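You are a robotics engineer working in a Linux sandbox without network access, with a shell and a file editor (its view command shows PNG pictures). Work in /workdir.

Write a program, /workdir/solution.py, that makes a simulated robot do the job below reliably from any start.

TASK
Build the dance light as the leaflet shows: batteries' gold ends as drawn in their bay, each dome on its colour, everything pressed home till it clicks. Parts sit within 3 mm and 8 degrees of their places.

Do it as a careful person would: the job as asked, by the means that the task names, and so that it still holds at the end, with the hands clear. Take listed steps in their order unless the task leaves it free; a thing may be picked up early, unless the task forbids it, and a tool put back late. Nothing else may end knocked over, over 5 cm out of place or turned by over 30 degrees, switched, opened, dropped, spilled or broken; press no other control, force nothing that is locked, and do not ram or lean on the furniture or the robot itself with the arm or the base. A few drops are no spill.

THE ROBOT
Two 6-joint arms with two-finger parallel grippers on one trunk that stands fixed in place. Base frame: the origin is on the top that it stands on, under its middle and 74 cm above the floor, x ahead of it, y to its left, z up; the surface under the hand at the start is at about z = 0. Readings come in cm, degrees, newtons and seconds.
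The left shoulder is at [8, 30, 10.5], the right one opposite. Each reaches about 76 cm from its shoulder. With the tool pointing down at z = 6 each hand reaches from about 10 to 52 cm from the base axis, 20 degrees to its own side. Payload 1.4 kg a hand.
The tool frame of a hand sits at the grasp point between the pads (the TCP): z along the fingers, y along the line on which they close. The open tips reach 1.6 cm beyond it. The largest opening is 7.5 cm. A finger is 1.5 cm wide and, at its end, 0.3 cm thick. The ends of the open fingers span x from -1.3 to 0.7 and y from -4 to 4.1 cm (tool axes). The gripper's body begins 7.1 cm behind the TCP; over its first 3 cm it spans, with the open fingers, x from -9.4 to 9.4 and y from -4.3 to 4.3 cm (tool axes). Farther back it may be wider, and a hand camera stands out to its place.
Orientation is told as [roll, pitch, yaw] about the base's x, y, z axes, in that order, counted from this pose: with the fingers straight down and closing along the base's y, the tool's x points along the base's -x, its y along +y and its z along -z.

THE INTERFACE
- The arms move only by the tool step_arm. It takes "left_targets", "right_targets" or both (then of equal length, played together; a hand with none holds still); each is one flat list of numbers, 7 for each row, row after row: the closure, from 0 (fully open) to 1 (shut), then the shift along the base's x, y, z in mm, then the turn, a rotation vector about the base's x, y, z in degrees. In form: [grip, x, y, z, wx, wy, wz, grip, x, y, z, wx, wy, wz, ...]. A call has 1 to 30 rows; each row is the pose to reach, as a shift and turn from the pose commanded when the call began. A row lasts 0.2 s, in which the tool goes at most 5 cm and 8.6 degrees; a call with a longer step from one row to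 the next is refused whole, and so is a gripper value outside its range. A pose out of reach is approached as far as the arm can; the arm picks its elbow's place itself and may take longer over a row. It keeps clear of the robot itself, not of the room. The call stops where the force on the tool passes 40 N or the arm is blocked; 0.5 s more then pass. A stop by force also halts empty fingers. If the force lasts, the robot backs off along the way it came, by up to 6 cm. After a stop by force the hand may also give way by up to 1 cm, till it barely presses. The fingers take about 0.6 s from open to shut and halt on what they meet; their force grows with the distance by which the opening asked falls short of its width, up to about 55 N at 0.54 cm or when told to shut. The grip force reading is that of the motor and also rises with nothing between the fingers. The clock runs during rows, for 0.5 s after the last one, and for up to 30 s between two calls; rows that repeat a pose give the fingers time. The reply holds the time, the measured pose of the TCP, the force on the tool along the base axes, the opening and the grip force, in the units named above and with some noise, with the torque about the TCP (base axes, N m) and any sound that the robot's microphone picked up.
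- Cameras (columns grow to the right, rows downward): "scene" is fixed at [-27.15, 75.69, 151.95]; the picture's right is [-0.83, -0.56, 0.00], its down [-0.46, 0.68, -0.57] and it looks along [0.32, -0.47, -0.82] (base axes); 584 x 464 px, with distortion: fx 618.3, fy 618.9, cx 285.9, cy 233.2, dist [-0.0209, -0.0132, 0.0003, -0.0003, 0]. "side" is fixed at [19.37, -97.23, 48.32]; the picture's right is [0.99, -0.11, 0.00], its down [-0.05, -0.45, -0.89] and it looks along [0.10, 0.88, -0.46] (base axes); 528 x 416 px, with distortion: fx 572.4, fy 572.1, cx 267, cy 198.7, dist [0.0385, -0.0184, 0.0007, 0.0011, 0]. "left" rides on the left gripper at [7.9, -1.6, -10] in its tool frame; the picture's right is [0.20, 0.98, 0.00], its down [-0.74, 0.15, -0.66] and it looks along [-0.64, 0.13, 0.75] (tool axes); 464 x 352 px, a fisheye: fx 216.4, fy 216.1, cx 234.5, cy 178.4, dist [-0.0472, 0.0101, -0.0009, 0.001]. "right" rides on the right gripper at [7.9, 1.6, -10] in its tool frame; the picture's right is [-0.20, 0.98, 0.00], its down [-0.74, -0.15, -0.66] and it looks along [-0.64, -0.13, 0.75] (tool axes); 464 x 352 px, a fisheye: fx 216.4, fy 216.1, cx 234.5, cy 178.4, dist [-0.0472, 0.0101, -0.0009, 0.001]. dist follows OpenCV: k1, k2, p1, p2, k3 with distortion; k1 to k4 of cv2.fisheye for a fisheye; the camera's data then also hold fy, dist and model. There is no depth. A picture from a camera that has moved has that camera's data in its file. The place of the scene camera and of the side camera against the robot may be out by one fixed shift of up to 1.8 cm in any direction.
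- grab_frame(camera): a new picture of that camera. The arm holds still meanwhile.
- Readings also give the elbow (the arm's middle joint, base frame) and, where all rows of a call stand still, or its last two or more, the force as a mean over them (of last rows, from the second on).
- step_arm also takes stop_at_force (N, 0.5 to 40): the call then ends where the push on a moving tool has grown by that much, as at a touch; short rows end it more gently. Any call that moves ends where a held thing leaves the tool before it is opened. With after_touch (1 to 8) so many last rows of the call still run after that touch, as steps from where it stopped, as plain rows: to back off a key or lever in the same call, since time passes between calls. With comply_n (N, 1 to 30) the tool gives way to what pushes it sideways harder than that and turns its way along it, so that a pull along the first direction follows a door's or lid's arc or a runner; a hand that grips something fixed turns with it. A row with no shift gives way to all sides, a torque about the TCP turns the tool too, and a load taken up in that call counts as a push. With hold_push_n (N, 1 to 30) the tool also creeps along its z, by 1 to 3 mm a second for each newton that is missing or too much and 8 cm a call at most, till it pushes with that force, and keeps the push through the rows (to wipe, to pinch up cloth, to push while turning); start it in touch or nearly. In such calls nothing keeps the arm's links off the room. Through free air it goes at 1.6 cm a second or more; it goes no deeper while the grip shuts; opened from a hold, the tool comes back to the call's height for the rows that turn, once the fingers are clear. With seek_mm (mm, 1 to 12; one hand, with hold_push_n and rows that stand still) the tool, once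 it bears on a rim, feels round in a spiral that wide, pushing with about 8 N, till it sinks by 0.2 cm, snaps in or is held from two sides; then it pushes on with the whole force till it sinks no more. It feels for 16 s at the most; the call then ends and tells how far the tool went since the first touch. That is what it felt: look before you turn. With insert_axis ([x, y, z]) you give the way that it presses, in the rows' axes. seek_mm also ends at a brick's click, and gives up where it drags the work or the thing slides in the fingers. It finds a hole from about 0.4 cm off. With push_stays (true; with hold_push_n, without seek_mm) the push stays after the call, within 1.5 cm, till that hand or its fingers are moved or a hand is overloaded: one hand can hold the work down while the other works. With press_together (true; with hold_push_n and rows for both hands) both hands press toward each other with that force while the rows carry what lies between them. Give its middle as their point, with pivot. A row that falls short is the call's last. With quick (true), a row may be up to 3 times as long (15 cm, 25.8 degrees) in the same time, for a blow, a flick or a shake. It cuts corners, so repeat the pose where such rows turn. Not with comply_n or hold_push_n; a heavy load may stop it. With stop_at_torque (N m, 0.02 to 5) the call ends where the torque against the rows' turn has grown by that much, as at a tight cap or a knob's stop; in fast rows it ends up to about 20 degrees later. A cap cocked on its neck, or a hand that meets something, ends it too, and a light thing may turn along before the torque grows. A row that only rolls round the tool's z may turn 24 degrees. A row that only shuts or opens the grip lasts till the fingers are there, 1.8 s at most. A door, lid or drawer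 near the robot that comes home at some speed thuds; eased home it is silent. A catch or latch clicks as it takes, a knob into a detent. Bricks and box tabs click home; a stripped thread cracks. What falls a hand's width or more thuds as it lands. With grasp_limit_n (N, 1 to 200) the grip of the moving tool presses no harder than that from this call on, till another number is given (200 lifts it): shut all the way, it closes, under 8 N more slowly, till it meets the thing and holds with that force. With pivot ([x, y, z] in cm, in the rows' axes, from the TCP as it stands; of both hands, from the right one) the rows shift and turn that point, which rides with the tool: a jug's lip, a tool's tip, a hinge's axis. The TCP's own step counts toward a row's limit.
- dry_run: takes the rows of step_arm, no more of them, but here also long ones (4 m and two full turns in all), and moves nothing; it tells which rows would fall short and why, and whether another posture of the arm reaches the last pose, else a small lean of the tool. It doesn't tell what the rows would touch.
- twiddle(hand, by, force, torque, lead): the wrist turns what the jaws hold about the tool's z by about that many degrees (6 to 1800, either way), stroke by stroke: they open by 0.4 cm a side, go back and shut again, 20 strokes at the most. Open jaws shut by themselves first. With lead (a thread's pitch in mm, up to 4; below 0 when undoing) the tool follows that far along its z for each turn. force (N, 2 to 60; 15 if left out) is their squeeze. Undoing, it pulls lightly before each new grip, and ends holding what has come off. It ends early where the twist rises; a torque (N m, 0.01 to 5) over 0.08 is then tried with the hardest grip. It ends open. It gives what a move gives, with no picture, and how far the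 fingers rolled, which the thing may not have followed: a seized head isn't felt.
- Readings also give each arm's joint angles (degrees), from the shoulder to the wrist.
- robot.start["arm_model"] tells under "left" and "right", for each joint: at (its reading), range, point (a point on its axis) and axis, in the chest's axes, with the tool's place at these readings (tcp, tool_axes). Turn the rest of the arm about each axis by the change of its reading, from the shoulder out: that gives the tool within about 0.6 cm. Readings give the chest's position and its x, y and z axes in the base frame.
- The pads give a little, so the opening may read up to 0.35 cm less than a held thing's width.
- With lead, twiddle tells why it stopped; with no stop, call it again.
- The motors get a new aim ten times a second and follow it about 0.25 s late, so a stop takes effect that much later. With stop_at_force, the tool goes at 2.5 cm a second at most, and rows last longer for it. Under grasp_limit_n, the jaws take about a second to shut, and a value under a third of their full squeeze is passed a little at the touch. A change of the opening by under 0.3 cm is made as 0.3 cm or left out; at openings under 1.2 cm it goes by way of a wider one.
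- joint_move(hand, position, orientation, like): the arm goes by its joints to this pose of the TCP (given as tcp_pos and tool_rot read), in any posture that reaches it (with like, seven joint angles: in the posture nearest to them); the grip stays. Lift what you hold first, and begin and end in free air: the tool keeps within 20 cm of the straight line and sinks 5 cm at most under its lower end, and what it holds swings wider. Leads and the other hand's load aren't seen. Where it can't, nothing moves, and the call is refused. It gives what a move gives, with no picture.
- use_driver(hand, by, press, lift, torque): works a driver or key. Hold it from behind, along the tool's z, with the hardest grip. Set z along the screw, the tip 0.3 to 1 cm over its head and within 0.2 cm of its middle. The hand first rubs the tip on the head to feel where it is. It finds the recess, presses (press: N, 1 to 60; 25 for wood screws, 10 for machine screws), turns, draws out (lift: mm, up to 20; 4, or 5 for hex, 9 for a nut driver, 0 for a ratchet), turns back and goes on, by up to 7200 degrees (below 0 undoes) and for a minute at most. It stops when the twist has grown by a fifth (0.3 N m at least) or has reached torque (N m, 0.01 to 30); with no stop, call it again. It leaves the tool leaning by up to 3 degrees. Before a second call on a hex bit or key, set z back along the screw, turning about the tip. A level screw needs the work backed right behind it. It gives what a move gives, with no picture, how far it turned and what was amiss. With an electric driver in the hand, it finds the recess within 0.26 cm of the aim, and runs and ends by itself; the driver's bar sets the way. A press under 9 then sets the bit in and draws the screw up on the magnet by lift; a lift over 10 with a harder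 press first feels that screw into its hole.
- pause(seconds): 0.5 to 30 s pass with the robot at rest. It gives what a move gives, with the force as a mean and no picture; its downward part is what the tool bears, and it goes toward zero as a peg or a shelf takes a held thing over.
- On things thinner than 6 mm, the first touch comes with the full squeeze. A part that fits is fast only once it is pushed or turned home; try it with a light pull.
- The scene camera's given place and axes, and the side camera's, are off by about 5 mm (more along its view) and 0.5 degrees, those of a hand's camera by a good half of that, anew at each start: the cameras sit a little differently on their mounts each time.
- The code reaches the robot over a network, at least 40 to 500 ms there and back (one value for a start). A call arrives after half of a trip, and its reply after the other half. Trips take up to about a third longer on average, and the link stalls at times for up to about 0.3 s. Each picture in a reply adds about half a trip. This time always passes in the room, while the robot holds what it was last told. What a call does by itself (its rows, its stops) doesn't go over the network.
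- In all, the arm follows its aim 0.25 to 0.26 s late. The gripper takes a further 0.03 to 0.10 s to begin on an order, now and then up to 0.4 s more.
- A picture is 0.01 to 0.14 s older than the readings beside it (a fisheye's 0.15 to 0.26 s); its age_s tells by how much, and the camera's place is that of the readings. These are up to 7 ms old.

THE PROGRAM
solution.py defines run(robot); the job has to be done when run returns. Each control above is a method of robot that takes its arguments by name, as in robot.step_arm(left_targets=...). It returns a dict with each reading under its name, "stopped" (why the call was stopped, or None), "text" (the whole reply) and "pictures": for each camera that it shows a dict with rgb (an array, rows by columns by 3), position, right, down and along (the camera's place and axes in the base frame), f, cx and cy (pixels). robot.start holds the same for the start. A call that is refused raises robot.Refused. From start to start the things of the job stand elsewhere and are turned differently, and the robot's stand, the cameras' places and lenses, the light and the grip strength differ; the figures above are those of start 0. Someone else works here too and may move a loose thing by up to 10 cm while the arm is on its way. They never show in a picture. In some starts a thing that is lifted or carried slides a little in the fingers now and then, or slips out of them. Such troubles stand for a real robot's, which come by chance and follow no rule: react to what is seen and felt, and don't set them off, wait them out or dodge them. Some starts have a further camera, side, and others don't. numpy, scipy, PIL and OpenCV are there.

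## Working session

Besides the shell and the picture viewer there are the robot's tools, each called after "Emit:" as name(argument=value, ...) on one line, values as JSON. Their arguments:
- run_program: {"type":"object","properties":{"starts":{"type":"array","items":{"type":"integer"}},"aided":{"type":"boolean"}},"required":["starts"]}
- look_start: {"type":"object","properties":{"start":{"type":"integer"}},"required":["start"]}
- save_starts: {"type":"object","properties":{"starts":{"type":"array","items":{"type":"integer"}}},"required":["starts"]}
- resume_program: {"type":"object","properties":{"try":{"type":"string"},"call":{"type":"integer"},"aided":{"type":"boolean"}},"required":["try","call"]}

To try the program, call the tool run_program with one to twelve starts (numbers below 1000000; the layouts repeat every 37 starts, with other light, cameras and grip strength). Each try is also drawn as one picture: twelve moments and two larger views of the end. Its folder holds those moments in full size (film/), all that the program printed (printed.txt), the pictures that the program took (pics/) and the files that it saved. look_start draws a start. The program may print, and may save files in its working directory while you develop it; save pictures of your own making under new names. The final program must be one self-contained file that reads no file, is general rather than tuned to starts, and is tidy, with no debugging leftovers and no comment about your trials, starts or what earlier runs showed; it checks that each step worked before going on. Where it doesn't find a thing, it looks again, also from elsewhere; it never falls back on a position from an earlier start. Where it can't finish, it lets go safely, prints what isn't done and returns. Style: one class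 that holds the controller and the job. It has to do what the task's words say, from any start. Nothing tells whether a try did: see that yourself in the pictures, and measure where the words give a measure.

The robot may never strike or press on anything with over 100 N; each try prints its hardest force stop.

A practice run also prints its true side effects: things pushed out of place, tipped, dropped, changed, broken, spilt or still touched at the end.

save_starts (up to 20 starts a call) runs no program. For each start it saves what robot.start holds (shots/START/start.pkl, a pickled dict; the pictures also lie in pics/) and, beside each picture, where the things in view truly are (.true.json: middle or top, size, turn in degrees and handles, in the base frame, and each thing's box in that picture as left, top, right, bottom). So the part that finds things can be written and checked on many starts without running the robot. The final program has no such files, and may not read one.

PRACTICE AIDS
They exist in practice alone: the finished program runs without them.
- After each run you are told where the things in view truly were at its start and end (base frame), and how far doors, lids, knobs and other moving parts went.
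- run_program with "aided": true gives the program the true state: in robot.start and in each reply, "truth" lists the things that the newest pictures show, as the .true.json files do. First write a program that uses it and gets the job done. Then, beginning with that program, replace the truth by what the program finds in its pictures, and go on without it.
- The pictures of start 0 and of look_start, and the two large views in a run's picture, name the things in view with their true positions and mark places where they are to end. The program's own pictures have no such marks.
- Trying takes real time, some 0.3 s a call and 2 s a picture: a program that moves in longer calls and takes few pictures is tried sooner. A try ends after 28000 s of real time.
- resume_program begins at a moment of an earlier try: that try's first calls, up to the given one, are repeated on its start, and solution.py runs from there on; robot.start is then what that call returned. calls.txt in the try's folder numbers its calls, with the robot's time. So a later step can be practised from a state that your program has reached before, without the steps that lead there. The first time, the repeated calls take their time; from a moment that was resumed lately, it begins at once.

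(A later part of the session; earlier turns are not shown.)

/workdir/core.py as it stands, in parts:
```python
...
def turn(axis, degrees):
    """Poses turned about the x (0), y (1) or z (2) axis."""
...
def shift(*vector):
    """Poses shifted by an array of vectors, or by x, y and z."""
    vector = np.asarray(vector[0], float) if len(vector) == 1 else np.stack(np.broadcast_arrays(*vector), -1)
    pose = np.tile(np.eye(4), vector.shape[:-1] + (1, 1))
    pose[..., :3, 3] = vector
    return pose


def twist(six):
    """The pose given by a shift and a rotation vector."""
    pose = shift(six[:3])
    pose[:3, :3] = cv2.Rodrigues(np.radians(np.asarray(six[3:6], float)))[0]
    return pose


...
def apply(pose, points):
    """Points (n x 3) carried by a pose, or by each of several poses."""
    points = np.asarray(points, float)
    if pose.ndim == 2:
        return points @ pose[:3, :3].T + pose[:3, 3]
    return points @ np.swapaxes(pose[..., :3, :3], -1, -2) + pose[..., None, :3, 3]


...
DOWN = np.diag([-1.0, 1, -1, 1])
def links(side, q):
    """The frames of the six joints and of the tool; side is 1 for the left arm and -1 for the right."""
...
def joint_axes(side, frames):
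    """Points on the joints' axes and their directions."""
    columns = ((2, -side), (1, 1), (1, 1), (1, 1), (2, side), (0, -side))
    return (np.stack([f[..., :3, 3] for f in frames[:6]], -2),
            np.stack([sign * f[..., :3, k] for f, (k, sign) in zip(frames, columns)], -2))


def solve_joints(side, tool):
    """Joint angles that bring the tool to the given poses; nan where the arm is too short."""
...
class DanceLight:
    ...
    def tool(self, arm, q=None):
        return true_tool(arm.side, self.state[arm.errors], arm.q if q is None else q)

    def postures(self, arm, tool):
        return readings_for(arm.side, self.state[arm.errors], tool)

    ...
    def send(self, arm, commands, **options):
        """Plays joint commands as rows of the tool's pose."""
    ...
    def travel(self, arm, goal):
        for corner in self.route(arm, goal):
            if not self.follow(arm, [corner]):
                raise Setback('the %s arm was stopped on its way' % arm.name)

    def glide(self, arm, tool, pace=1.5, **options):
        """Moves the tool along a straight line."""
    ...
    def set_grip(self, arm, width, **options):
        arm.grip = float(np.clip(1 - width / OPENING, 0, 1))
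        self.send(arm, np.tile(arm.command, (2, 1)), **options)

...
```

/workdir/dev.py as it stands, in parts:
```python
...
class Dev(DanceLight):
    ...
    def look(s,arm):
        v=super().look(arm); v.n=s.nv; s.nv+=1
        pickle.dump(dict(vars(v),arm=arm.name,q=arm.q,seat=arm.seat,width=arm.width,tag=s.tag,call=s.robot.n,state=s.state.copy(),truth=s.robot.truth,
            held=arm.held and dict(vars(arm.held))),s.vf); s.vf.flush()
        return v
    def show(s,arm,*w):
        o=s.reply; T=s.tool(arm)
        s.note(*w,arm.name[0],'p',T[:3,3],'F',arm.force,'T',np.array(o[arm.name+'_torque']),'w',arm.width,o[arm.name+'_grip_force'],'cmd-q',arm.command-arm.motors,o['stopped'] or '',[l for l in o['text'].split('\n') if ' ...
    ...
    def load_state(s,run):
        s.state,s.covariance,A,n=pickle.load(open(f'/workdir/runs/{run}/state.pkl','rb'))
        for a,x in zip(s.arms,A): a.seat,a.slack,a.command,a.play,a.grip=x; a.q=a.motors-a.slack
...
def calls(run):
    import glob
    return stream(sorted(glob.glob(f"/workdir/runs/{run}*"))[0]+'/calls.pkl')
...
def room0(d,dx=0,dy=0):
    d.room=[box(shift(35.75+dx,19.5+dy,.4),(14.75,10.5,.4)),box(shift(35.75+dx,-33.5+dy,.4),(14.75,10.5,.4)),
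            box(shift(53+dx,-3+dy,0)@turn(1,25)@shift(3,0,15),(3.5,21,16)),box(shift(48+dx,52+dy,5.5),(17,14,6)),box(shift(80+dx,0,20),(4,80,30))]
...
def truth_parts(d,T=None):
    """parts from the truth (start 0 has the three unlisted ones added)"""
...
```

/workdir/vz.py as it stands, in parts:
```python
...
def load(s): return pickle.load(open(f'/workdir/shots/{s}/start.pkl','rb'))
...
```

```bash
cd /workdir; cat src/k_control.py src/m_plan.py dev.py build.py solution.py
```

```text
# ---------------------------------------------------------------- the controller and the job

class Setback(Exception):
    """A step did not work out and has to be begun again."""


class DanceLight:

    def __init__(self, robot):
        self.robot = robot
        self.arms = [Record(name=name, side=side, errors=slice(first, first + 17), grip=0.0, held=None,
                            play=FRICTION.copy(), slack=np.zeros(6), motors=None)
                     for name, side, first in (('left', 1, 0), ('right', -1, 17))]
        self.read(robot.start)
        for arm in self.arms:
            arm.command = arm.motors.copy()
            picture = robot.start['pictures'].get(arm.name) or self.grab(arm.name)
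            arm.seat = invert(links(arm.side, arm.motors)[6]) @ camera_pose(picture)
        self.state = np.zeros(37)  # the errors of both arms, then x, y and yaw of the base
        self.covariance = np.diag(np.r_[ARM_SPREAD, ARM_SPREAD, 5, 5, 20] ** 2)
        self.parts = []
        self.room = []
        self.random = np.random.default_rng(0)

    # ---- readings

    def read(self, reply):
        self.reply = reply
        for arm in self.arms:
            pose = shift(reply[arm.name + '_tcp_pos'])
            pose[:3, :3] = Rotation.from_euler('xyz', reply[arm.name + '_tool_rot'], degrees=True).as_matrix()
            motors = solve_joints(arm.side, pose @ DOWN)
            told = np.delete(reply[arm.name + '_joint angles'], 2)
            if not np.all(np.abs(motors - told) < 0.5):
                motors = told
            if arm.motors is not None:
                arm.slack = np.clip(arm.slack + motors - arm.motors, -BACKLASH, BACKLASH)
            arm.motors, arm.q = motors, motors - arm.slack
            arm.width = reply[arm.name + '_gripper_width']
            arm.force = np.array(reply[arm.name + '_ft_force'])

    def grab(self, camera):
        return self.robot.grab_frame(camera=camera)['pictures'][camera]

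    def other(self, arm):
        return self.arms[arm is self.arms[0]]

    def tool(self, arm, q=None):
        return true_tool(arm.side, self.state[arm.errors], arm.q if q is None else q)

    def postures(self, arm, tool):
        return readings_for(arm.side, self.state[arm.errors], tool)

    def camera_seat(self, arm):
        return arm.seat @ twist(self.state[arm.errors][11:])

    @property
    def kit(self):
        return kit_pose(self.state[34:])

    def look(self, arm):
        """A picture from the hand's camera, with the hand itself marked as hiding the room."""
        view = make_view(self.grab(arm.name))
        view.pose = self.camera_seat(arm)
        for sign in (1, -1):
            blank_out(view, finger_points(arm.width, sign))
        blank_out(view, np.stack(combinations((-10, 1), (-4.6, 0, 4.6), (-7, -10)), 1))
        view.tool = self.tool(arm)
        view.pose = view.tool @ view.pose
        arm.lens = view
        return view

    # ---- moving

    def send(self, arm, commands, **options):
        """Plays joint commands as rows of the tool's pose."""
        poses = links(arm.side, np.vstack([arm.command, commands]))[6]
        rows = np.c_[np.full(len(commands), arm.grip), 10 * (poses[1:, :3, 3] - poses[0, :3, 3]),
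                     untwist(poses[1:] @ invert(poses[0]))[:, 3:]]
        self.read(self.robot.step_arm(**{arm.name + '_targets': rows.ravel().tolist()}, **options))
        arm.command = commands[-1]
        return self.reply

    def lead(self, arm, path):
        """Commands that run ahead of a path of postures by what friction and backlash hold the joints back."""
        commands, at, ahead = [], arm.q, arm.command - arm.q
        for q in path:
            moving = np.abs(q - at) > 0.04
            play = arm.play + BACKLASH
            taken_up = (ahead * (q - at) > 0) & (np.abs(ahead) > 0.6 * play)
            ahead = np.where(moving & ~taken_up, np.sign(q - at) * play, ahead)
            at = np.where(moving, q, at)
            commands.append(at + ahead)
        return np.array(commands)

    def follow(self, arm, path, pace=4.5, **options):
        """Moves through postures, no more than pace cm a row."""
        start = arm.motors
        fine = np.vstack([arm.command, self.lead(arm, path)])
        fine = np.vstack([np.linspace(a, b, 2 + int(np.abs(b - a).max()))[1:] for a, b in zip(fine, fine[1:])])
        poses = links(arm.side, np.vstack([arm.command, fine]))[6]
        effort = np.cumsum(np.maximum(norm(np.diff(poses[:, :3, 3], axis=0)) / pace,
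                                      norm(untwist(poses[1:] @ invert(poses[:-1]))[:, 3:]) / 8.2) + 1e-6)
        marks = np.linspace(0, effort[-1], 2 + int(effort[-1]))[1:]
        commands = np.stack([np.interp(marks, np.r_[0, effort], np.r_[a, b]) for a, b in zip(arm.command, fine.T)], 1)
        for first in range(0, len(commands), 30):
            if self.send(arm, commands[first:first + 30], **options)['stopped']:
                return False
        trailing = np.abs(arm.command - arm.motors)
        arm.play = np.where(np.abs(arm.motors - start) > 2, 0.7 * arm.play + 0.3 * np.minimum(trailing, 1.2), arm.play)
        return True

    def solids(self, arm, ignore=()):
        """All that the arm has to keep clear of."""
        solids = self.room + kit_solids(self.kit)
        for part in self.parts:
            if part.pose is not None and part is not arm.held and not any(part is other for other in ignore):
                solids = solids + part_solids(part.kind, self.place_of(part))
        other = self.other(arm)
        frames = links(other.side, other.q)
        return solids + [box(frames[6] @ shift(0, 0, -10), (10.5, 7, 12)), box(frames[2] @ shift(14, 0, 4), (18, 4, 6)),
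                         box(frames[1] @ shift(0, 0, 13), (4, 5, 17)), cylinder(shift(6, 30, 0), 5.5, 0, 14),
                         cylinder(shift(6, -30, 0), 5.5, 0, 14), cylinder(shift(-1, 0, 0), 7, 0, 40)]

    def gap(self, arm, q, width=None, ignore=(), load=True):
        """How far the arm, with what it holds, is from everything else at each posture."""
        balls = hand_balls(arm.side, arm.width if width is None else width)
        if load and arm.held:
            outline = apply(arm.held.grasp, skin(arm.held.kind, 8))
            balls = np.vstack([balls, np.c_[outline, np.zeros(len(outline))]])
        points, radii = arm_balls(arm.side, q + self.state[arm.errors][:6])
        return clearance(np.concatenate([apply(self.tool(arm, q), balls[:, :3]), points], 1),
                         np.r_[balls[:, 3], radii], self.solids(arm, ignore))

    def route(self, arm, goal):
        """The corners of a way to a posture that keeps clear of everything."""
        def lifted(q):
            tool = self.tool(arm, q)
            ways = [shift(0, 0, rise) @ tool @ shift(0, 0, -back) for rise, back in ((4, 0), (2, 5), (10, 0), (6, 9))]
            folded = [q + share * (PARKED - q) * [0, 1, 1, 0, 0, 0] for share in (0.3, 0.6, 1)]
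            return [[]] + [[via] for via in list(self.postures(arm, np.array(ways))) + folded if joint_margin(via) > 0]

        def is_clear(a, b):
            key = (a.tobytes(), b.tobytes())
            if key not in checked:
                path = np.linspace(a, b, 3 + int(np.abs(b - a).max() / 2.5))
                away = np.abs(path[:, None] - [arm.q, goal]).max(2)
                checked[key] = np.all(self.gap(arm, path) > np.minimum((ends - 0.25 + 0.06 * away).min(1), 2.0))
            return checked[key]
        checked, ends = {}, self.gap(arm, np.array([arm.q, goal]))
        ways = [[arm.q] + first + middle + last + [goal] for first in lifted(arm.q) for last in lifted(goal)
                for middle in ([], [np.r_[(arm.q[0] + goal[0]) / 2, PARKED[1:]]])]
        for way in sorted(ways, key=lambda way: sum(20 + np.abs(b - a).max() for a, b in zip(way, way[1:]))):
            if all(is_clear(a, b) for a, b in zip(way, way[1:])):
                return way[1:]
        raise Setback('no clear way for the %s arm' % arm.name)

    def travel(self, arm, goal):
        for corner in self.route(arm, goal):
            if not self.follow(arm, [corner]):
                raise Setback('the %s arm was stopped on its way' % arm.name)

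    def glide(self, arm, tool, pace=1.5, **options):
        """Moves the tool along a straight line."""
        start = self.tool(arm)
        count = 2 + int(norm(tool[:3, 3] - start[:3, 3]))
        path = self.postures(arm, between(start, tool, np.linspace(0, 1, count)[1:]))
        if np.isnan(path).any():
            raise Setback('out of reach')
        return self.follow(arm, np.clip(path, *LIMITS.T), pace, **options)

    def settle(self, arm, tool, tolerance=0.05):
        """Nudges the joints till the tool rests at the pose."""
        for _ in range(4):
            miss = untwist(invert(tool) @ self.tool(arm))
            if norm(miss[:3]) < tolerance and norm(miss[3:]) < 1:
                break
            self.follow(arm, [self.postures(arm, tool)])

    def set_grip(self, arm, width, **options):
        arm.grip = float(np.clip(1 - width / OPENING, 0, 1))
        self.send(arm, np.tile(arm.command, (2, 1)), **options)

    # ---- looking

    def viewpoints(self, arm, target, reach, steepest=35, count=1500, gap=2.5):
        """Postures from which the camera sees the target clear of the fingers, at most so far from straight down."""
        random = self.random
        slant, azimuth = steepest * np.sqrt(random.uniform(0, 1, count)), random.uniform(-180, 180, count)
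        sight = turn(2, azimuth) @ turn(1, 180 - slant) @ turn(2, random.uniform(-180, 180, count))
        tools = (shift(target) @ sight @ shift(0, 0, -reach) @ turn(1, random.uniform(10, 24, count))
                 @ shift(-arm.seat[:3, 3]))
        q = self.postures(arm, tools)
        q = q[joint_margin(q) > 5][:250]
        return q[self.gap(arm, q) > gap] if len(q) else q

    def survey(self, arm, spots, reach=32, most=8):
        """Takes pictures till each of the spots on the table has been seen twice from near and above."""
        targets = spots[self.random.integers(0, len(spots), 30)]
        choices = np.vstack([self.viewpoints(arm, target, reach, 40, 60) for target in targets])
        cameras = self.tool(arm, choices) @ self.camera_seat(arm)
        away = cameras[:, None, :3, 3] - spots
        worth = np.clip(2.2 - norm(away) / reach, 0, 1) * np.clip((60 - angle_between(away, Z)) / 25, 0, 1)
        worth *= is_free(arm.lens, project(moved(arm.lens, np.eye(4)), apply(invert(cameras), spots)))
        wanted, chosen = np.full(len(spots), 1.8), []
        while len(choices) and len(chosen) < most:
            gain = np.minimum(worth, wanted).dot(wanted)
            if gain.max() < 0.04 * len(spots):
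                break
            chosen.append(choices[gain.argmax()])
            wanted = np.maximum(wanted - worth[gain.argmax()], 0)
            worth[norm(cameras[:, :3, 3] - cameras[gain.argmax(), :3, 3]) < 0.3 * reach] = 0
        return self.tour(arm, chosen)

    def tour(self, arm, postures):
        """Pictures from all of the postures."""
        views = []
        while postures:
            postures.sort(key=lambda q: np.abs(q - arm.q).max())
            self.travel(arm, postures.pop(0))
            views.append(self.look(arm))
        return views

    def sight_kit(self, arm, view):
        """Learns from a picture of the base where it stands and how the arm is truly built."""
        domed = [part.colour for part in self.parts if part.kind == 'dome' and part.built]
        solids = kit_solids(np.eye(4))[4:]
        solids += [solid for part in self.parts if part.built for solid in part_solids(part.kind, part.seat)]
        kit, matches = find_kit(view, domed)
        fit = kit is not None and fit_discs(view, align_to_spots(view, kit, matches, domed), solids)
        if not fit:
            return False
        camera, spread = fit

        def misfit(state):
            errors = state[arm.errors]
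            expected = invert(kit_pose(state[34:])) @ true_tool(arm.side, errors, arm.q) @ arm.seat @ twist(errors[11:])
            return untwist(shift(-HUB) @ expected @ invert(camera) @ shift(HUB))
        spread = spread + np.diag(ARM_NOISE ** 2)
        slope, miss = jacobian(misfit, self.state), misfit(self.state)
        if miss @ np.linalg.solve(slope @ self.covariance @ slope.T + spread, miss) > 40:
            self.forget_kit(5, 20)
            self.state[34:] = *apply(kit, HUB)[:2], heading(kit[:3, 0])
        state = self.state
        for _ in range(3):
            slope = jacobian(misfit, state)
            gain = self.covariance @ slope.T @ np.linalg.inv(slope @ self.covariance @ slope.T + spread)
            state = self.state - gain @ (misfit(state) + slope @ (self.state - state))
        self.state, self.covariance = state, self.covariance - gain @ slope @ self.covariance
        self.note('kit', arm.name, miss, misfit(state), state[34:])
        return True

    def forget_kit(self, shifted, turned):
        """Allows for the base having been moved by about so much."""
        self.covariance[34:, 34:] += np.diag([shifted, shifted, turned]) ** 2

    def calibrate(self, arm):
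        """Looks at the base from postures that differ as much as may be."""
        hub = apply(self.kit, HUB)
        choices = np.vstack([self.viewpoints(arm, hub, reach, 50) for reach in (15, 20)])
        chosen = [arm.q]
        for _ in range(7):
            apart = norm((choices[:, None] - chosen) * [1, 1, 1, 1, 1, 0.7]).min(1)
            chosen.append(choices[apart.argmax()])
        chosen = chosen[1:]
        while chosen:
            chosen.sort(key=lambda q: np.abs(q - arm.q).max())
            self.travel(arm, chosen.pop(0))
            self.sight_kit(arm, self.look(arm))

    def note(self, *what):
        pass
    # ---- planning

    def place_of(self, part):
        return self.kit @ part.seat if part.built else part.pose

    def rate(self, arm, part, tools, width, rise):
        """How good each pose of the tool is for taking or leaving a part; -inf where it won't do."""
        shape, tools = tools.shape[:-2], tools.reshape(-1, 4, 4)
        q = self.postures(arm, tools)
        margin = np.minimum(joint_margin(q), joint_margin(self.postures(arm, shift(0, 0, rise) @ tools)))
        score = np.full(len(tools), -np.inf)
        able = np.flatnonzero((margin > 2) & (tools[:, 2, 2] < 0.35))
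        if len(able):
            gap = self.gap(arm, q[able], width, ignore=[part], load=False)
            fingers = apply(tools[able], np.vstack([finger_points(width, 1), finger_points(width, -1)]))
            ease = np.minimum(gap, 0.5) * 6 + np.minimum(gap, 1.5) + np.minimum(margin[able], 15) / 8
            score[able] = np.where(gap > 0.12, ease, -np.inf)
        return score.reshape(shape)

    def plan(self, arm, part, pose, goal):
        """The best way for an arm to carry a part from a pose to a goal in one grasp, or None."""
        kind = KINDS[part.kind]
        lean, depth, holds = grasps(part.kind)
        takes = pose @ spins(part.kind) @ holds[:, None]
        taking = self.rate(arm, part, takes, kind.width + 1.2, 3)
        taking -= 8 * np.abs(takes[..., 2, 1])
        usable = np.isfinite(taking.max(1))
        leaves = goal @ spins(part.kind) @ holds[usable, None]
        leaving = self.rate(arm, part, leaves, kind.width + 0.7, 3)
        if not np.isfinite(leaving).any():
            return None
        total = taking[usable].max(1) + leaving.max(1) + 6 * depth[usable] + takes[usable, 0, 2, 2] * 0 - np.abs(lean[usable]) / 100
        best = total.argmax()
        return Record(arm=arm, score=total[best], lean=lean[usable][best], depth=depth[usable][best],
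                      take=takes[usable][best, taking[usable][best].argmax()], leave=leaves[best, leaving[best].argmax()])
"""development harness: logs all calls, prints notes"""
import sys, pickle, time, traceback
sys.path.insert(0,'/workdir')
import core
from core import *
np.set_printoptions(precision=2,suppress=True,linewidth=200)
class Spy:
    def __init__(s,r):
        s._r=r; s.start=r.start; s.Refused=r.Refused; s.n=0; s.truth=r.start.get('truth'); s.f=open('calls.pkl','wb')
    def __getattr__(s,name):
        def call(**k):
            o=getattr(s._r,name)(**k); s.n+=1
            if o.get('truth'): s.truth=o['truth']
            pickle.dump((s.n,name,k,{a:b for a,b in o.items() if a!='pictures'}),s.f); s.f.flush()
            return o
        return call
class Dev(DanceLight):
    def __init__(s,robot):
        s.vf=open('views.pkl','wb'); s.nv=0; s.tag=''; s.t0=time.time()
        super().__init__(Spy(robot))
    def note(s,*w):
        print(f"[{s.robot.n} {s.reply['time']:.0f}s]",*[(round(float(x),2) if isinstance(x,(float,np.floating)) else x) for x in w],flush=True)
    def look(s,arm):
        v=super().look(arm); v.n=s.nv; s.nv+=1
        pickle.dump(dict(vars(v),arm=arm.name,q=arm.q,seat=arm.seat,width=arm.width,tag=s.tag,call=s.robot.n,state=s.state.copy(),truth=s.robot.truth,
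            held=arm.held and dict(vars(arm.held))),s.vf); s.vf.flush()
        return v
    def show(s,arm,*w):
        o=s.reply; T=s.tool(arm)
        s.note(*w,arm.name[0],'p',T[:3,3],'F',arm.force,'T',np.array(o[arm.name+'_torque']),'w',arm.width,o[arm.name+'_grip_force'],'cmd-q',arm.command-arm.motors,o['stopped'] or '',[l for l in o['text'].split('\n') if ':' not in l or not l.startswith(('left','right','time','chest'))])
    def save_state(s):
        pickle.dump((s.state,s.covariance,[(a.seat,a.slack,a.command,a.play,a.grip) for a in s.arms],s.robot.n),open('state.pkl','wb'))
    def load_state(s,run):
        s.state,s.covariance,A,n=pickle.load(open(f'/workdir/runs/{run}/state.pkl','rb'))
        for a,x in zip(s.arms,A): a.seat,a.slack,a.command,a.play,a.grip=x; a.q=a.motors-a.slack
def stream(path):
    out=[]
    with open(path,'rb') as f:
        while True:
            try: out.append(pickle.load(f))
            except (EOFError,pickle.UnpicklingError): return out
def views(run):
    import glob
    return [Record(**d) for d in stream(sorted(glob.glob(f"/workdir/runs/{run}*"))[0]+'/views.pkl')]
def calls(run):
    import glob
    return stream(sorted(glob.glob(f"/workdir/runs/{run}*"))[0]+'/calls.pkl')
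def startup(d,gauge=True):
    for a in d.arms: d.follow(a,[PARKED])
    d.state[34:]=30,3,0
    if gauge:
        b=[t for t in d.robot.truth if 'base' in t['name']][0]
        K=shift(*b['centre'][:2],0)@turn(2,b['yaw']); d.state[34:]=*apply(K,HUB)[:2],b['yaw']; d.covariance[34:,34:]=np.diag([.03,.03,.3])**2
    d.room=[box(shift(63,5,15),(15,60,15)),box(shift(30,3,4),(25,55,5))]
    for a in d.arms:
        Q=d.viewpoints(a,[30,3,4],30); d.travel(a,Q[np.abs(Q-a.q).max(1).argmin()])
        d.sight_kit(a,d.look(a)); d.calibrate(a); d.travel(a,PARKED)
def room0(d,dx=0,dy=0):
    d.room=[box(shift(35.75+dx,19.5+dy,.4),(14.75,10.5,.4)),box(shift(35.75+dx,-33.5+dy,.4),(14.75,10.5,.4)),
            box(shift(53+dx,-3+dy,0)@turn(1,25)@shift(3,0,15),(3.5,21,16)),box(shift(48+dx,52+dy,5.5),(17,14,6)),box(shift(80+dx,0,20),(4,80,30))]
def closeup(d,a,P,reach,slant,n=1,tag='',gap=1.5):
    """n views at about that slant, spread in azimuth"""
    Q=np.vstack([d.viewpoints(a,P,reach,slant+8,4000,gap) for k in range(3)])
    C=(d.tool(a,Q)@a.seat)[:,:3,3]-P; s=angle_between(C,Z); k=s>slant-8; Q=Q[k]; C=C[k]
    if not len(Q): d.note('no view',tag); return
    ch=[np.abs(Q-a.q).max(1).argmin()]
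    while len(ch)<n: ch.append(angle_between(C[:,None],C[ch]).min(1).argmax())
    for i in ch:
        d.tag=tag; d.travel(a,Q[i]); d.look(a)
def face(v,P,half=2.5,k=50,up=Z):
    """perspective view centred on P, plane through P square to the ray, k px/cm"""
    P=np.asarray(P,float); r=unit(P-v.pose[:3,3]); u=unit(up-r*(up@r)); x=np.cross(r,u)
    hx,hy=(half,half) if np.isscalar(half) else half
    a,b=np.meshgrid(np.arange(-hx,hx,1/k),np.arange(hy,-hy,-1/k))
    return cv2.remap(v.rgb,project(v,P+a[...,None]*x+b[...,None]*u).astype(np.float32),None,cv2.INTER_CUBIC)
def plane(v,T,hx,hy,k=50):
    """picture on the x-y plane of pose T"""
    a,b=np.meshgrid(np.arange(-hx,hx,1/k),np.arange(hy,-hy,-1/k))
    return cv2.remap(v.rgb,project(v,T[:3,3]+a[...,None]*T[:3,0]+b[...,None]*T[:3,1]).astype(np.float32),None,cv2.INTER_CUBIC)
def ticks(im,k=50,g=1.0):
    im=(255*(im/255.)**g).astype(np.uint8); h,w=im.shape[:2]
    for i in range(-20,21):
        for j in range(-20,21):
            x,y=w//2+int(i*k),h//2+int(j*k)
            if 0<=x<w and 0<=y<h: cv2.circle(im,(x,y),2 if i==j==0 else 1,(255,0,255),-1)
    return im
def truth_parts(d,T=None):
    """parts from the truth (start 0 has the three unlisted ones added)"""
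    T=T or json.load(open('/workdir/shots/0/pics/000_scene.true.json'))['things']; P=[]
    for t in T:
        n=t['name']; c=np.array(t['centre'],float); y=t['yaw']
        if 'base' in n: continue
        kind='cover' if 'cover' in n else 'battery' if 'battery' in n else 'bulb' if 'bulb' in n else 'dome' if 'dome' in n else 'knob' if 'wheel' in n else n
        if kind=='battery': pose=frame(c,turn(2,y)[:3,1])
        elif kind=='cover': pose=shift(c-[0,0,.9])@turn(2,y)
        else: pose=frame(c,Z if t['tilt']<45 else turn(2,y)[:3,0])@shift(0,0,{'bulb':-.9,'dome':-1.7,'knob':-.9}[kind])
        P.append(Record(kind=kind,colour=n.split()[0] if kind=='dome' else None,pose=pose,built=False,seat=None,grasp=None))
    for kind,c in (('knob',(35.75,-44.1,.8)),('spindle',(38.1,-34.12,2.0)),('ball',(44.57,-29.1,5.3))):
        P.append(Record(kind=kind,colour=None,pose=shift(c),built=False,seat=None,grasp=None))
    return P
def overlay(v,parts,k=3):
    im=cv2.resize(v.rgb,None,fx=k,fy=k,interpolation=cv2.INTER_CUBIC)
    for kind,pose in parts:
        for u in project(v,apply(pose,skin(kind,24))): cv2.circle(im,tuple(int(x) for x in np.round((u+.5)*k-.5)),1,(255,0,255),-1)
    return im
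import json
import glob
open('/workdir/core.py','w').write('\n\n'.join(open(f).read().rstrip('\n')+'\n' for f in sorted(glob.glob('/workdir/src/*.py'))).replace('\n\n\n    # ----','\n\n    # ----'))
import sys
sys.path.insert(0,'/workdir')
from dev import *
Dev.note=lambda *a:None
def run(robot):
    d=Dev(robot); d.tag='cal'; startup(d); d.save_state(); print('SAVED',d.robot.n)
    x,y=combinations(np.arange(5,68,3),np.arange(-58,62,3)); S=np.c_[x,y,0*x+1]
    for a in d.arms:
        d.tag='survey'
        s=S[(S[:,1]*a.side>-3)&(norm(S[:,:2]-[6,30*a.side])<63)&(norm(S[:,:2]-[6,30*a.side])>7)]
        print(len(d.survey(a,s))); d.travel(a,PARKED)
```

View /workdir/start0/pics/000_scene.png

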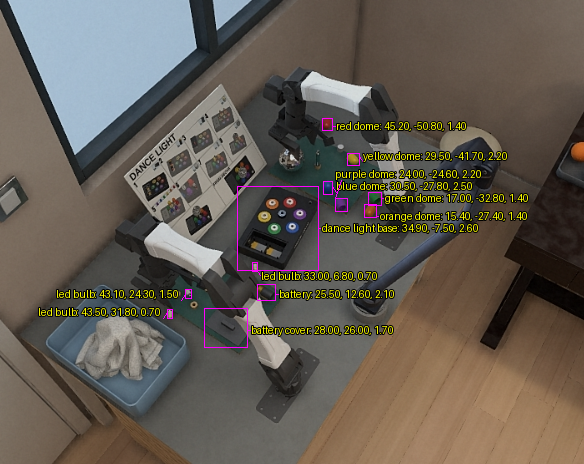

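View /workdir/start0/pics/000_side.png

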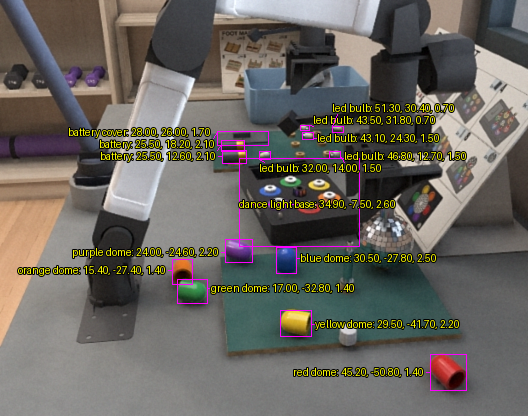

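```bash
cd /workdir; cat t7.py t8.py vz.py; ls v | tail -40; ls runs; python3 -c "
import json
for t in json.load(open('/workdir/shots/0/pics/000_scene.true.json'))['things']: print({k:v for k,v in t.items() if k!='box'})"
```

```text
from dev import *
import vz
def mosaic(V,k=5,z=.4):
    x,y=np.meshgrid(np.arange(76,-4,-1/k),np.arange(68,-62,-1/k),indexing='ij'); P=np.stack([x,y,0*x+z],-1)
    best=np.full(x.shape,1e9); im=np.zeros(x.shape+(3,),np.uint8)
    for v in V:
        u=project(v,P); d=v.pose[:3,3]-P; c=norm(d)*norm(d)/d[...,2]; c[~is_free(v,u)]=1e9
        m=c<best; best[m]=c[m]; im[m]=sample(v.rgb,u)[m]
    for v in V: cv2.circle(im,(int((68-v.pose[1,3])*k),int((76-v.pose[0,3])*k)),3,(255,0,255),-1)
    return im
if __name__=='__main__':
    vz.save('a',vz.grid([vz.lab(mosaic([v for v in views(f'011_start{s}') if v.tag=='survey'],6),s) for s in (7,8,19,30,32,35)],2))
from dev import *
import vz
P=truth_parts(None); V=views('010')+views('009')[16:]
def crop(v,kind,pose,h=None):
    c=apply(pose,[0,0,KINDS[kind].middle]); u=project(v,c); k=216/norm(v.pose[:3,3]-c)
    h=k*{'ball':6.5,'cover':7.5,'spindle':4.5,'battery':3.5,'bulb':1.8}.get(kind,2.5); z=90/h
    im=cv2.warpAffine(v.rgb,np.array([[z,0,90-z*u[0]],[0,z,90-z*u[1]]]),(180,180),flags=cv2.INTER_CUBIC)
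    r=outline(v,kind,pose)
    for p,n in zip(r.pixels,r.normals):
        a=(p-u)*z+90; cv2.circle(im,tuple(int(x*16) for x in a),8,(255,0,255),-1,cv2.LINE_AA,4)
    return im
if __name__=='__main__':
  ims=[]
  for p in P[3:9]:
    c=apply(p.pose,[0,0,KINDS[p.kind].middle])
    ok=sorted([v for v in V if is_free(v,project(v,c+circle(1.5,0,6))).all()],key=lambda v:norm(v.pose[:3,3]-c)*(1+angle_between(v.pose[:3,3]-c,Z)/90))[:4]
    t=time.time()
    H=[shift(c)@turn(2,a)@shift(-c)@p.pose for a in (range(0,360,30) if abs(p.pose[2,2])<.5 and p.kind!='battery' else [0])]
    H=[refine(ok,p.kind,h,shift(c),[.5,.5,.3,5,5,20],(.5,.3,.15)) for h in H]
    h=max(H,key=lambda h:match(ok,p.kind,h)+.2*looks_right(ok,p.kind,h)); h=refine(ok,p.kind,h,shift(c),[.5,.5,.3,20,20,20])
    print(p.kind,p.colour,round(match(ok,p.kind,h),2),apply(h,[0,0,KINDS[p.kind].middle])-c,h[:3,2],round(time.time()-t,2),looks_right(ok,p.kind,h))
    ims+=[crop(v,p.kind,h) for v in ok]
  vz.save('a',vz.grid(ims,8))
import cv2, numpy as np, pickle, json, sys
def load(s): return pickle.load(open(f'/workdir/shots/{s}/start.pkl','rb'))
def save(name,rgb): cv2.imwrite(f'/workdir/v/{name}.png',cv2.cvtColor(np.ascontiguousarray(rgb),cv2.COLOR_RGB2BGR))
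def up(im,k): return cv2.resize(im,None,fx=k,fy=k,interpolation=cv2.INTER_CUBIC)
def grid(ims,n):
    h=max(i.shape[0] for i in ims); w=max(i.shape[1] for i in ims)
    rows=(len(ims)+n-1)//n
    G=np.zeros((rows*h,n*w,3),np.uint8)
    for k,i in enumerate(ims): G[(k//n)*h:(k//n)*h+i.shape[0],(k%n)*w:(k%n)*w+i.shape[1]]=i
    return G
def rd(p): return cv2.cvtColor(cv2.imread(p),cv2.COLOR_BGR2RGB)
def fl(im): return im[::-1,::-1].copy()
def lab(im,t):
    im=np.ascontiguousarray(im); cv2.putText(im,str(t),(4,18),0,0.6,(255,255,0),2); return im
def pics(run):
    L=pickle.load(open(f'/workdir/runs/{run}/log.pkl','rb')); out=[]; last=None
    for n,t,k,o in L:
        if 'left_tcp_pos' in o: last=o
        if n=='grab_frame': out.append((k['camera'],t,o['pictures'][k['camera']],last))
    return out
a.png
b.png
r0.png
r12.png
r24.png
r36.png
sc0.png
sc18.png
sc27.png
sc36.png
sc9.png
003_start0
004_start1
004_start16
004_start29
005_start0
006_start0
006_start1
007_start0
008_start0
009_start0
010_start0
011_start0
011_start10
011_start19
011_start26
011_start27
011_start30
011_start32
011_start34
011_start35
011_start5
011_start7
011_start8
{'name': 'dance light base', 'centre': [34.9, -7.5, 2.6], 'size': [24.0, 15.0, 5.2], 'yaw': -81.0, 'tilt': 0, 'foot_top_z': [0.0, 5.2]}
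{'name': 'battery', 'centre': [25.5, 18.2, 2.1], 'size': [2.6, 5.0, 2.6], 'yaw': -90.0, 'tilt': 8, 'foot_top_z': [0.6, 3.6]}
{'name': 'battery', 'centre': [25.5, 12.6, 2.1], 'size': [2.6, 5.0, 2.6], 'yaw': -90.0, 'tilt': 8, 'foot_top_z': [0.6, 3.6]}
{'name': 'battery cover', 'centre': [28.0, 26.0, 1.7], 'size': [6.4, 11.4, 1.8], 'yaw': -90.0, 'tilt': 0, 'foot_top_z': [0.8, 2.6]}
{'name': 'led bulb', 'centre': [43.5, 31.8, 0.7], 'size': [1.4, 1.4, 2.5], 'yaw': 43.0, 'tilt': 90, 'foot_top_z': [-0.3, 1.7]}
{'name': 'led bulb', 'centre': [33.0, 6.8, 0.7], 'size': [1.4, 1.4, 2.5], 'yaw': 37.0, 'tilt': 90, 'foot_top_z': [-0.2, 1.7]}
{'name': 'led bulb', 'centre': [43.1, 24.3, 1.5], 'size': [1.4, 1.4, 2.5], 'yaw': -114.0, 'tilt': 90, 'foot_top_z': [0.7, 2.3]}
{'name': 'led bulb', 'centre': [46.8, 12.7, 1.5], 'size': [1.4, 1.4, 2.5], 'yaw': 122.0, 'tilt': 90, 'foot_top_z': [0.7, 2.3]}
{'name': 'led bulb', 'centre': [51.3, 30.4, 0.7], 'size': [1.4, 1.4, 2.5], 'yaw': 56.0, 'tilt': 90, 'foot_top_z': [-0.2, 1.6]}
{'name': 'led bulb', 'centre': [32.0, 14.0, 1.5], 'size': [1.4, 1.4, 2.5], 'yaw': 119.0, 'tilt': 90, 'foot_top_z': [0.7, 2.3]}
{'name': 'red dome', 'centre': [45.2, -50.8, 1.4], 'size': [2.8, 2.8, 3.4], 'yaw': -161.0, 'tilt': 90, 'foot_top_z': [-0.4, 3.1]}
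{'name': 'orange dome', 'centre': [15.4, -27.4, 1.4], 'size': [2.8, 2.8, 3.4], 'yaw': -179.0, 'tilt': 90, 'foot_top_z': [-0.1, 3.0]}
{'name': 'yellow dome', 'centre': [29.5, -41.7, 2.2], 'size': [2.8, 2.8, 3.4], 'yaw': 66.0, 'tilt': 90, 'foot_top_z': [0.5, 3.9]}
{'name': 'green dome', 'centre': [17.0, -32.8, 1.4], 'size': [2.8, 2.8, 3.4], 'yaw': 65.0, 'tilt': 90, 'foot_top_z': [-0.1, 3.0]}
{'name': 'blue dome', 'centre': [30.5, -27.8, 2.5], 'size': [2.8, 2.8, 3.4], 'yaw': -90.0, 'tilt': 0, 'foot_top_z': [0.8, 4.3]}
{'name': 'purple dome', 'centre': [24.0, -24.6, 2.2], 'size': [2.8, 2.8, 3.4], 'yaw': -129.0, 'tilt': 90, 'foot_top_z': [0.5, 3.9]}
```

```bash
cd /workdir; cat > t9.py <<'E'
from dev import *
C=calls('009_start0')
print(C[5][3]['text']); print(C[5][3].keys())
for run in ('009_start0','011_start7','011_start19'):
  C=calls(run)
  for name,side in (('left',1),('right',-1)):
    cmd=None; D=[];TA=[]
    import pickle
    s=int(run.split('start')[1]); st=pickle.load(open(f'shots/{s}/start.pkl','rb'))
    def mot(o):
        pose=shift(o[name+'_tcp_pos']); pose[:3,:3]=Rotation.from_euler('xyz',o[name+'_tool_rot'],degrees=True).as_matrix()
        return pose@DOWN
    T=mot(st)
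    for n,f,k,o in C:
        if f=='step_arm' and name+'_targets' in k:
            r=np.array(k[name+'_targets'][-6:]); T=T.copy(); T[:3,:3]=twist(np.r_[0,0,0,r[3:]])[:3,:3]@T[:3,:3]; T[:3,3]+=r[:3]/10
            q=solve_joints(side,mot(o)); D.append(solve_joints(side,T)-q)
            fr=links(side,q); p,a=joint_axes(side,fr); F=np.array(o[name+'_ft_force']); M=np.array(o[name+'_torque'])
            TA.append((np.cross(a,(fr[6][:3,3]-p)/100)@F)+a@M)
    D=np.array(D);TA=np.array(TA)
    print(run,name,len(D),'kp',(np.radians(D)*TA).sum(0)/(np.radians(D)**2).sum(0),'fric',np.median(abs(D),0),'corr',np.array([np.corrcoef(D[:,j],TA[:,j])[0,1] for j in range(6)]))
E
python3 t9.py
```

```text
taken
dict_keys(['stopped', 'text', 'taken', 'truth'])
009_start0 left 14 kp [  2.75  25.62 -36.85  27.42  -1.95  -2.86] fric [0.23 0.6  0.41 0.47 0.63 0.41] corr [ 0.04  0.53 -0.51  0.31 -0.19 -0.25]
009_start0 right 32 kp [  1.74  -3.33 -47.85  18.03   0.59  -1.14] fric [0.3  0.54 0.53 0.42 0.41 0.31] corr [ 0.05 -0.08 -0.8   0.45  0.04 -0.1 ]
011_start7 left 22 kp [ -8.02  12.23 -33.33  30.07  -0.07  -5.48] fric [0.28 0.47 0.57 0.41 0.53 0.31] corr [-0.23  0.33 -0.54  0.5  -0.01 -0.36]
011_start7 right 21 kp [-21.22  30.4  -66.82  -9.16   5.56  -4.36] fric [0.31 0.53 0.52 0.4  0.48 0.37] corr [-0.4   0.7  -0.76 -0.1   0.42 -0.38]
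011_start19 left 19 kp [-15.26  21.87 -52.93  27.42   1.9   -4.11] fric [0.23 0.64 0.72 0.5  0.39 0.48] corr [-0.32  0.55 -0.74  0.51  0.12 -0.46]
011_start19 right 20 kp [-31.82  19.37 -56.62  13.71   2.83  -4.27] fric [0.27 0.42 0.45 0.39 0.54 0.34] corr [-0.67  0.52 -0.78  0.28  0.29 -0.33]
```

```bash
cd /workdir; cat > solution.py <<'E'
import sys
sys.path.insert(0,'/workdir')
from dev import *
def run(robot):
    d=Dev(robot); d.load_state('009_start0'); room0(d); d.parts=truth_parts(d)
    a=d.arms[1]
    d.set_grip(a,0)
    for tilt,P in ((0,(26,-35,.8)),(-50,(34,-37,.8))):
        T=shift(P)@turn(1,tilt)@DOWN@shift(0,0,-1.6)
        d.travel(a,d.postures(a,shift(0,0,3)@T)); d.show(a,'above')
        d.glide(a,shift(0,0,1)@T); d.show(a,'near')
        c0=links(a.side,a.command)[6]
        for k in range(1,13):
            c=solve_joints(a.side,shift(0,0,-.3*k)@c0)
            d.send(a,np.array([c,c,c])); d.show(a,'down',k,'tip',apply(d.tool(a),[0,0,1.6]))
            if d.reply['stopped']: break
        print(d.reply['text'])
        d.look(a)
        d.glide(a,shift(0,0,3)@T); d.show(a,'up')
        d.glide(a,shift(0,0,-3)@T,stop_at_force=8); d.show(a,'touch','tip',apply(d.tool(a),[0,0,1.6])); print(d.reply['text'])
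        d.send(a,np.array([a.command]*3)); d.show(a,'still')
        a.command=a.motors.copy()
        d.send(a,np.array([a.command]*8),hold_push_n=20,insert_axis=[0,0,-1]); d.show(a,'push','tip',apply(d.tool(a),[0,0,1.6])); print(d.reply['text'])
        d.send(a,np.array([a.command]*3)); d.show(a,'still')
        a.command=a.motors.copy()
        d.glide(a,shift(0,0,5)@T); d.show(a,'up')
E
sed -i "s/,\[l for l in o\['text'\].*$/)/" dev.py; grep -n "def show" -A3 dev.py; python3 build.py
```

```text
28:    def show(s,arm,*w):
29-        o=s.reply; T=s.tool(arm)
30-        s.note(*w,arm.name[0],'p',T[:3,3],'F',arm.force,'T',np.array(o[arm.name+'_torque']),'w',arm.width,o[arm.name+'_grip_force'],'cmd-q',arm.command-arm.motors,o['stopped'] or '')
31-    def save_state(s):
```

Emit:
resume_program(try="009_start0", call=39, aided=true)

```text
start 0: the program ran to its end; ended at 127 s after 44 calls; force stops 1, the hardest at 43 N; side effects: none; picture: runs/012_start0/film.png
truly, at the start (base frame, cm): dance light base middle [34.9, -7.5, 2.6], turned -81.0 degrees; battery middle [25.5, 18.2, 2.1], turned -90.0 degrees; battery middle [25.5, 12.6, 2.1], turned -90.0 degrees; battery cover middle [28.0, 26.0, 1.7], turned -90.0 degrees; led bulb middle [43.5, 31.8, 0.7], turned 43.0 degrees; led bulb middle [33.0, 6.8, 0.7], turned 37.0 degrees; led bulb middle [43.1, 24.3, 1.5], turned -114.0 degrees; led bulb middle [46.8, 12.7, 1.5], turned 122.0 degrees; led bulb middle [51.3, 30.4, 0.7], turned 56.0 degrees; led bulb middle [32.0, 14.0, 1.5], turned 119.0 degrees; red dome middle [45.2, -50.8, 1.4], turned -161.0 degrees; orange dome middle [15.4, -27.4, 1.4], turned -179.0 degrees; yellow dome middle [29.5, -41.7, 2.2], turned 66.0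 degrees; green dome middle [17.0, -32.8, 1.4], turned 65.0 degrees; blue dome middle [30.5, -27.8, 2.5], turned -90.0 degrees; purple dome middle [24.0, -24.6, 2.2], turned -129.0 degrees
truly, at the end (base frame, cm): dance light base middle [34.9, -7.5, 2.6], turned -81.0 degrees; battery middle [25.5, 18.2, 2.1], turned -90.0 degrees; battery middle [25.5, 12.6, 2.1], turned -90.0 degrees; battery cover middle [28.0, 26.0, 1.7], turned -90.0 degrees; led bulb middle [43.5, 31.8, 0.7], turned 43.0 degrees; led bulb middle [43.1, 24.3, 1.5], turned -114.0 degrees; led bulb middle [46.8, 12.7, 1.5], turned 122.0 degrees; led bulb middle [51.3, 30.4, 0.7], turned 56.0 degrees; led bulb middle [32.0, 14.0, 1.5], turned 119.0 degrees; red dome middle [45.2, -50.8, 1.4], turned -161.0 degrees; orange dome middle [15.4, -27.4, 1.4], turned -179.0 degrees; yellow dome middle [29.5, -41.7, 2.2], turned 66.0 degrees; green dome middle [15.4, -33.7, 1.4], turned -90.0 degrees; blue dome middle [30.5, -27.8, 2.5], turned -90.0 degrees; purple dome middle [24.0, -24.6, 2.2], turned -129.0 degrees; speed wheel middle [35.7, -44.1, 1.7], turned 89.0 degrees
nd): the force on the tool changed by as much as was asked; the commanded pose now lies on the row's line, as far along as the tool got
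time: 120.6
left_tcp_pos: [33.65, 37.53, 37.47]
left_tool_rot: [0.2, -55.3, 15.2]
left_ft_force: [-0.1, 0.3, -0.1]
left_torque: [-0.02, -0.03, -0.01]
left_gripper_width: 7.5
left_grip_force: 0.1
left_joint angles: [-15.0, -16.1, 0.0, 71.4, 69.4, 90.4, 0.1]
left_elbow: [0.9, 28.61, 35.9]
right_tcp_pos: [35.07, -37.23, 1.2]
right_tool_rot: [-2.1, -49.4, 3.4]
right_ft_force: [-0.1, -0.4, 0.0]
right_torque: [-0.03, 0.04, -0.03]
right_gripper_width: 0.0
right_grip_force: 0.2
right_joint angles: [-20.4, -14.4, 0.0, 156.7, -9.8, 74.2, -15.8]
right_elbow: [1.69, -28.41, 36.1]
right joints allow a turn about the tool's z of: [140.0, -100.0]
chest position: [0.0, -0.0, 10.5]
chest axes: [[1.0, 0.0, 0.0], [0.0, 1.0, 0.0], [0.0, 0.0, 1.0]]
stops so far: 1, the hardest at 43 N
stopped in row 4 (right hand): the force on the tool changed by as much as was asked; the commanded pose now lies on the row's line, as far along as the tool got
[41 122s] still r p [ 34.7  -37.75   2.58] F [0.9 1.  0.2] T [ 0.02  0.06 -0.03] w 0.0 0.0 cmd-q [-0.22  5.79  5.89 -6.86  0.48 -0.09] 
[42 124s] push tip [ 36.01 -37.89   1.51] r p [ 34.73 -37.86   2.46] F [-7.3  1.1 24.1] T [0.27 3.31 0.1 ] w 0.0 0.0 cmd-q [-0.09 -0.47  0.14  0.1  -0.37 -0.18] 
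time: 124.3
left_tcp_pos: [33.65, 37.53, 37.47]
left_tool_rot: [0.2, -55.3, 15.2]
left_ft_force: [-0.9, -0.2, 0.0]
left_mean force: [0.09, 0.29, 0.14]
left_torque: [0.03, -0.01, 0.0]
left_gripper_width: 7.5
left_grip_force: 0.1
left_joint angles: [-15.0, -16.1, 0.0, 71.4, 69.4, 90.4, 0.1]
left_elbow: [0.9, 28.61, 35.9]
right_tcp_pos: [35.1, -37.29, 1.07]
right_tool_rot: [-2.2, -49.1, 3.1]
right_ft_force: [-7.3, 1.1, 24.1]
right_mean force: [-6.3, 0.97, 20.02]
right_torque: [0.27, 3.31, 0.1]
right_gripper_width: 0.0
right_grip_force: 0.0
right_joint angles: [-20.3, -14.0, 0.0, 156.6, -9.9, 74.6, -15.6]
right_elbow: [1.9, -28.49, 36.09]
right joints allow a turn about the tool's z of: [140.0, -100.0]
chest position: [0.0, -0.0, 10.5]
chest axes: [[1.0, 0.0, 0.0002], [0.0, 1.0, -0.0003], [-0.0002, 0.0003, 1.0]]
stops so far: 1, the hardest at 43 N
[43 126s] still r p [ 34.73 -37.86   2.45] F [-9.   1.3 23.6] T [0.28 3.31 0.07] w 0.0 0.0 cmd-q [-0.03 -0.49  0.17  0.08 -0.3  -0.2 ] 
[44 127s] up r p [ 32.56 -36.74   5.96] F [ 0.4 -0.8 -1.5] T [ 0.   -0.08  0.02] w 0.0 0.1 cmd-q [-0.07 -0.77 -3.44  4.02 -0.36  0.23]
```

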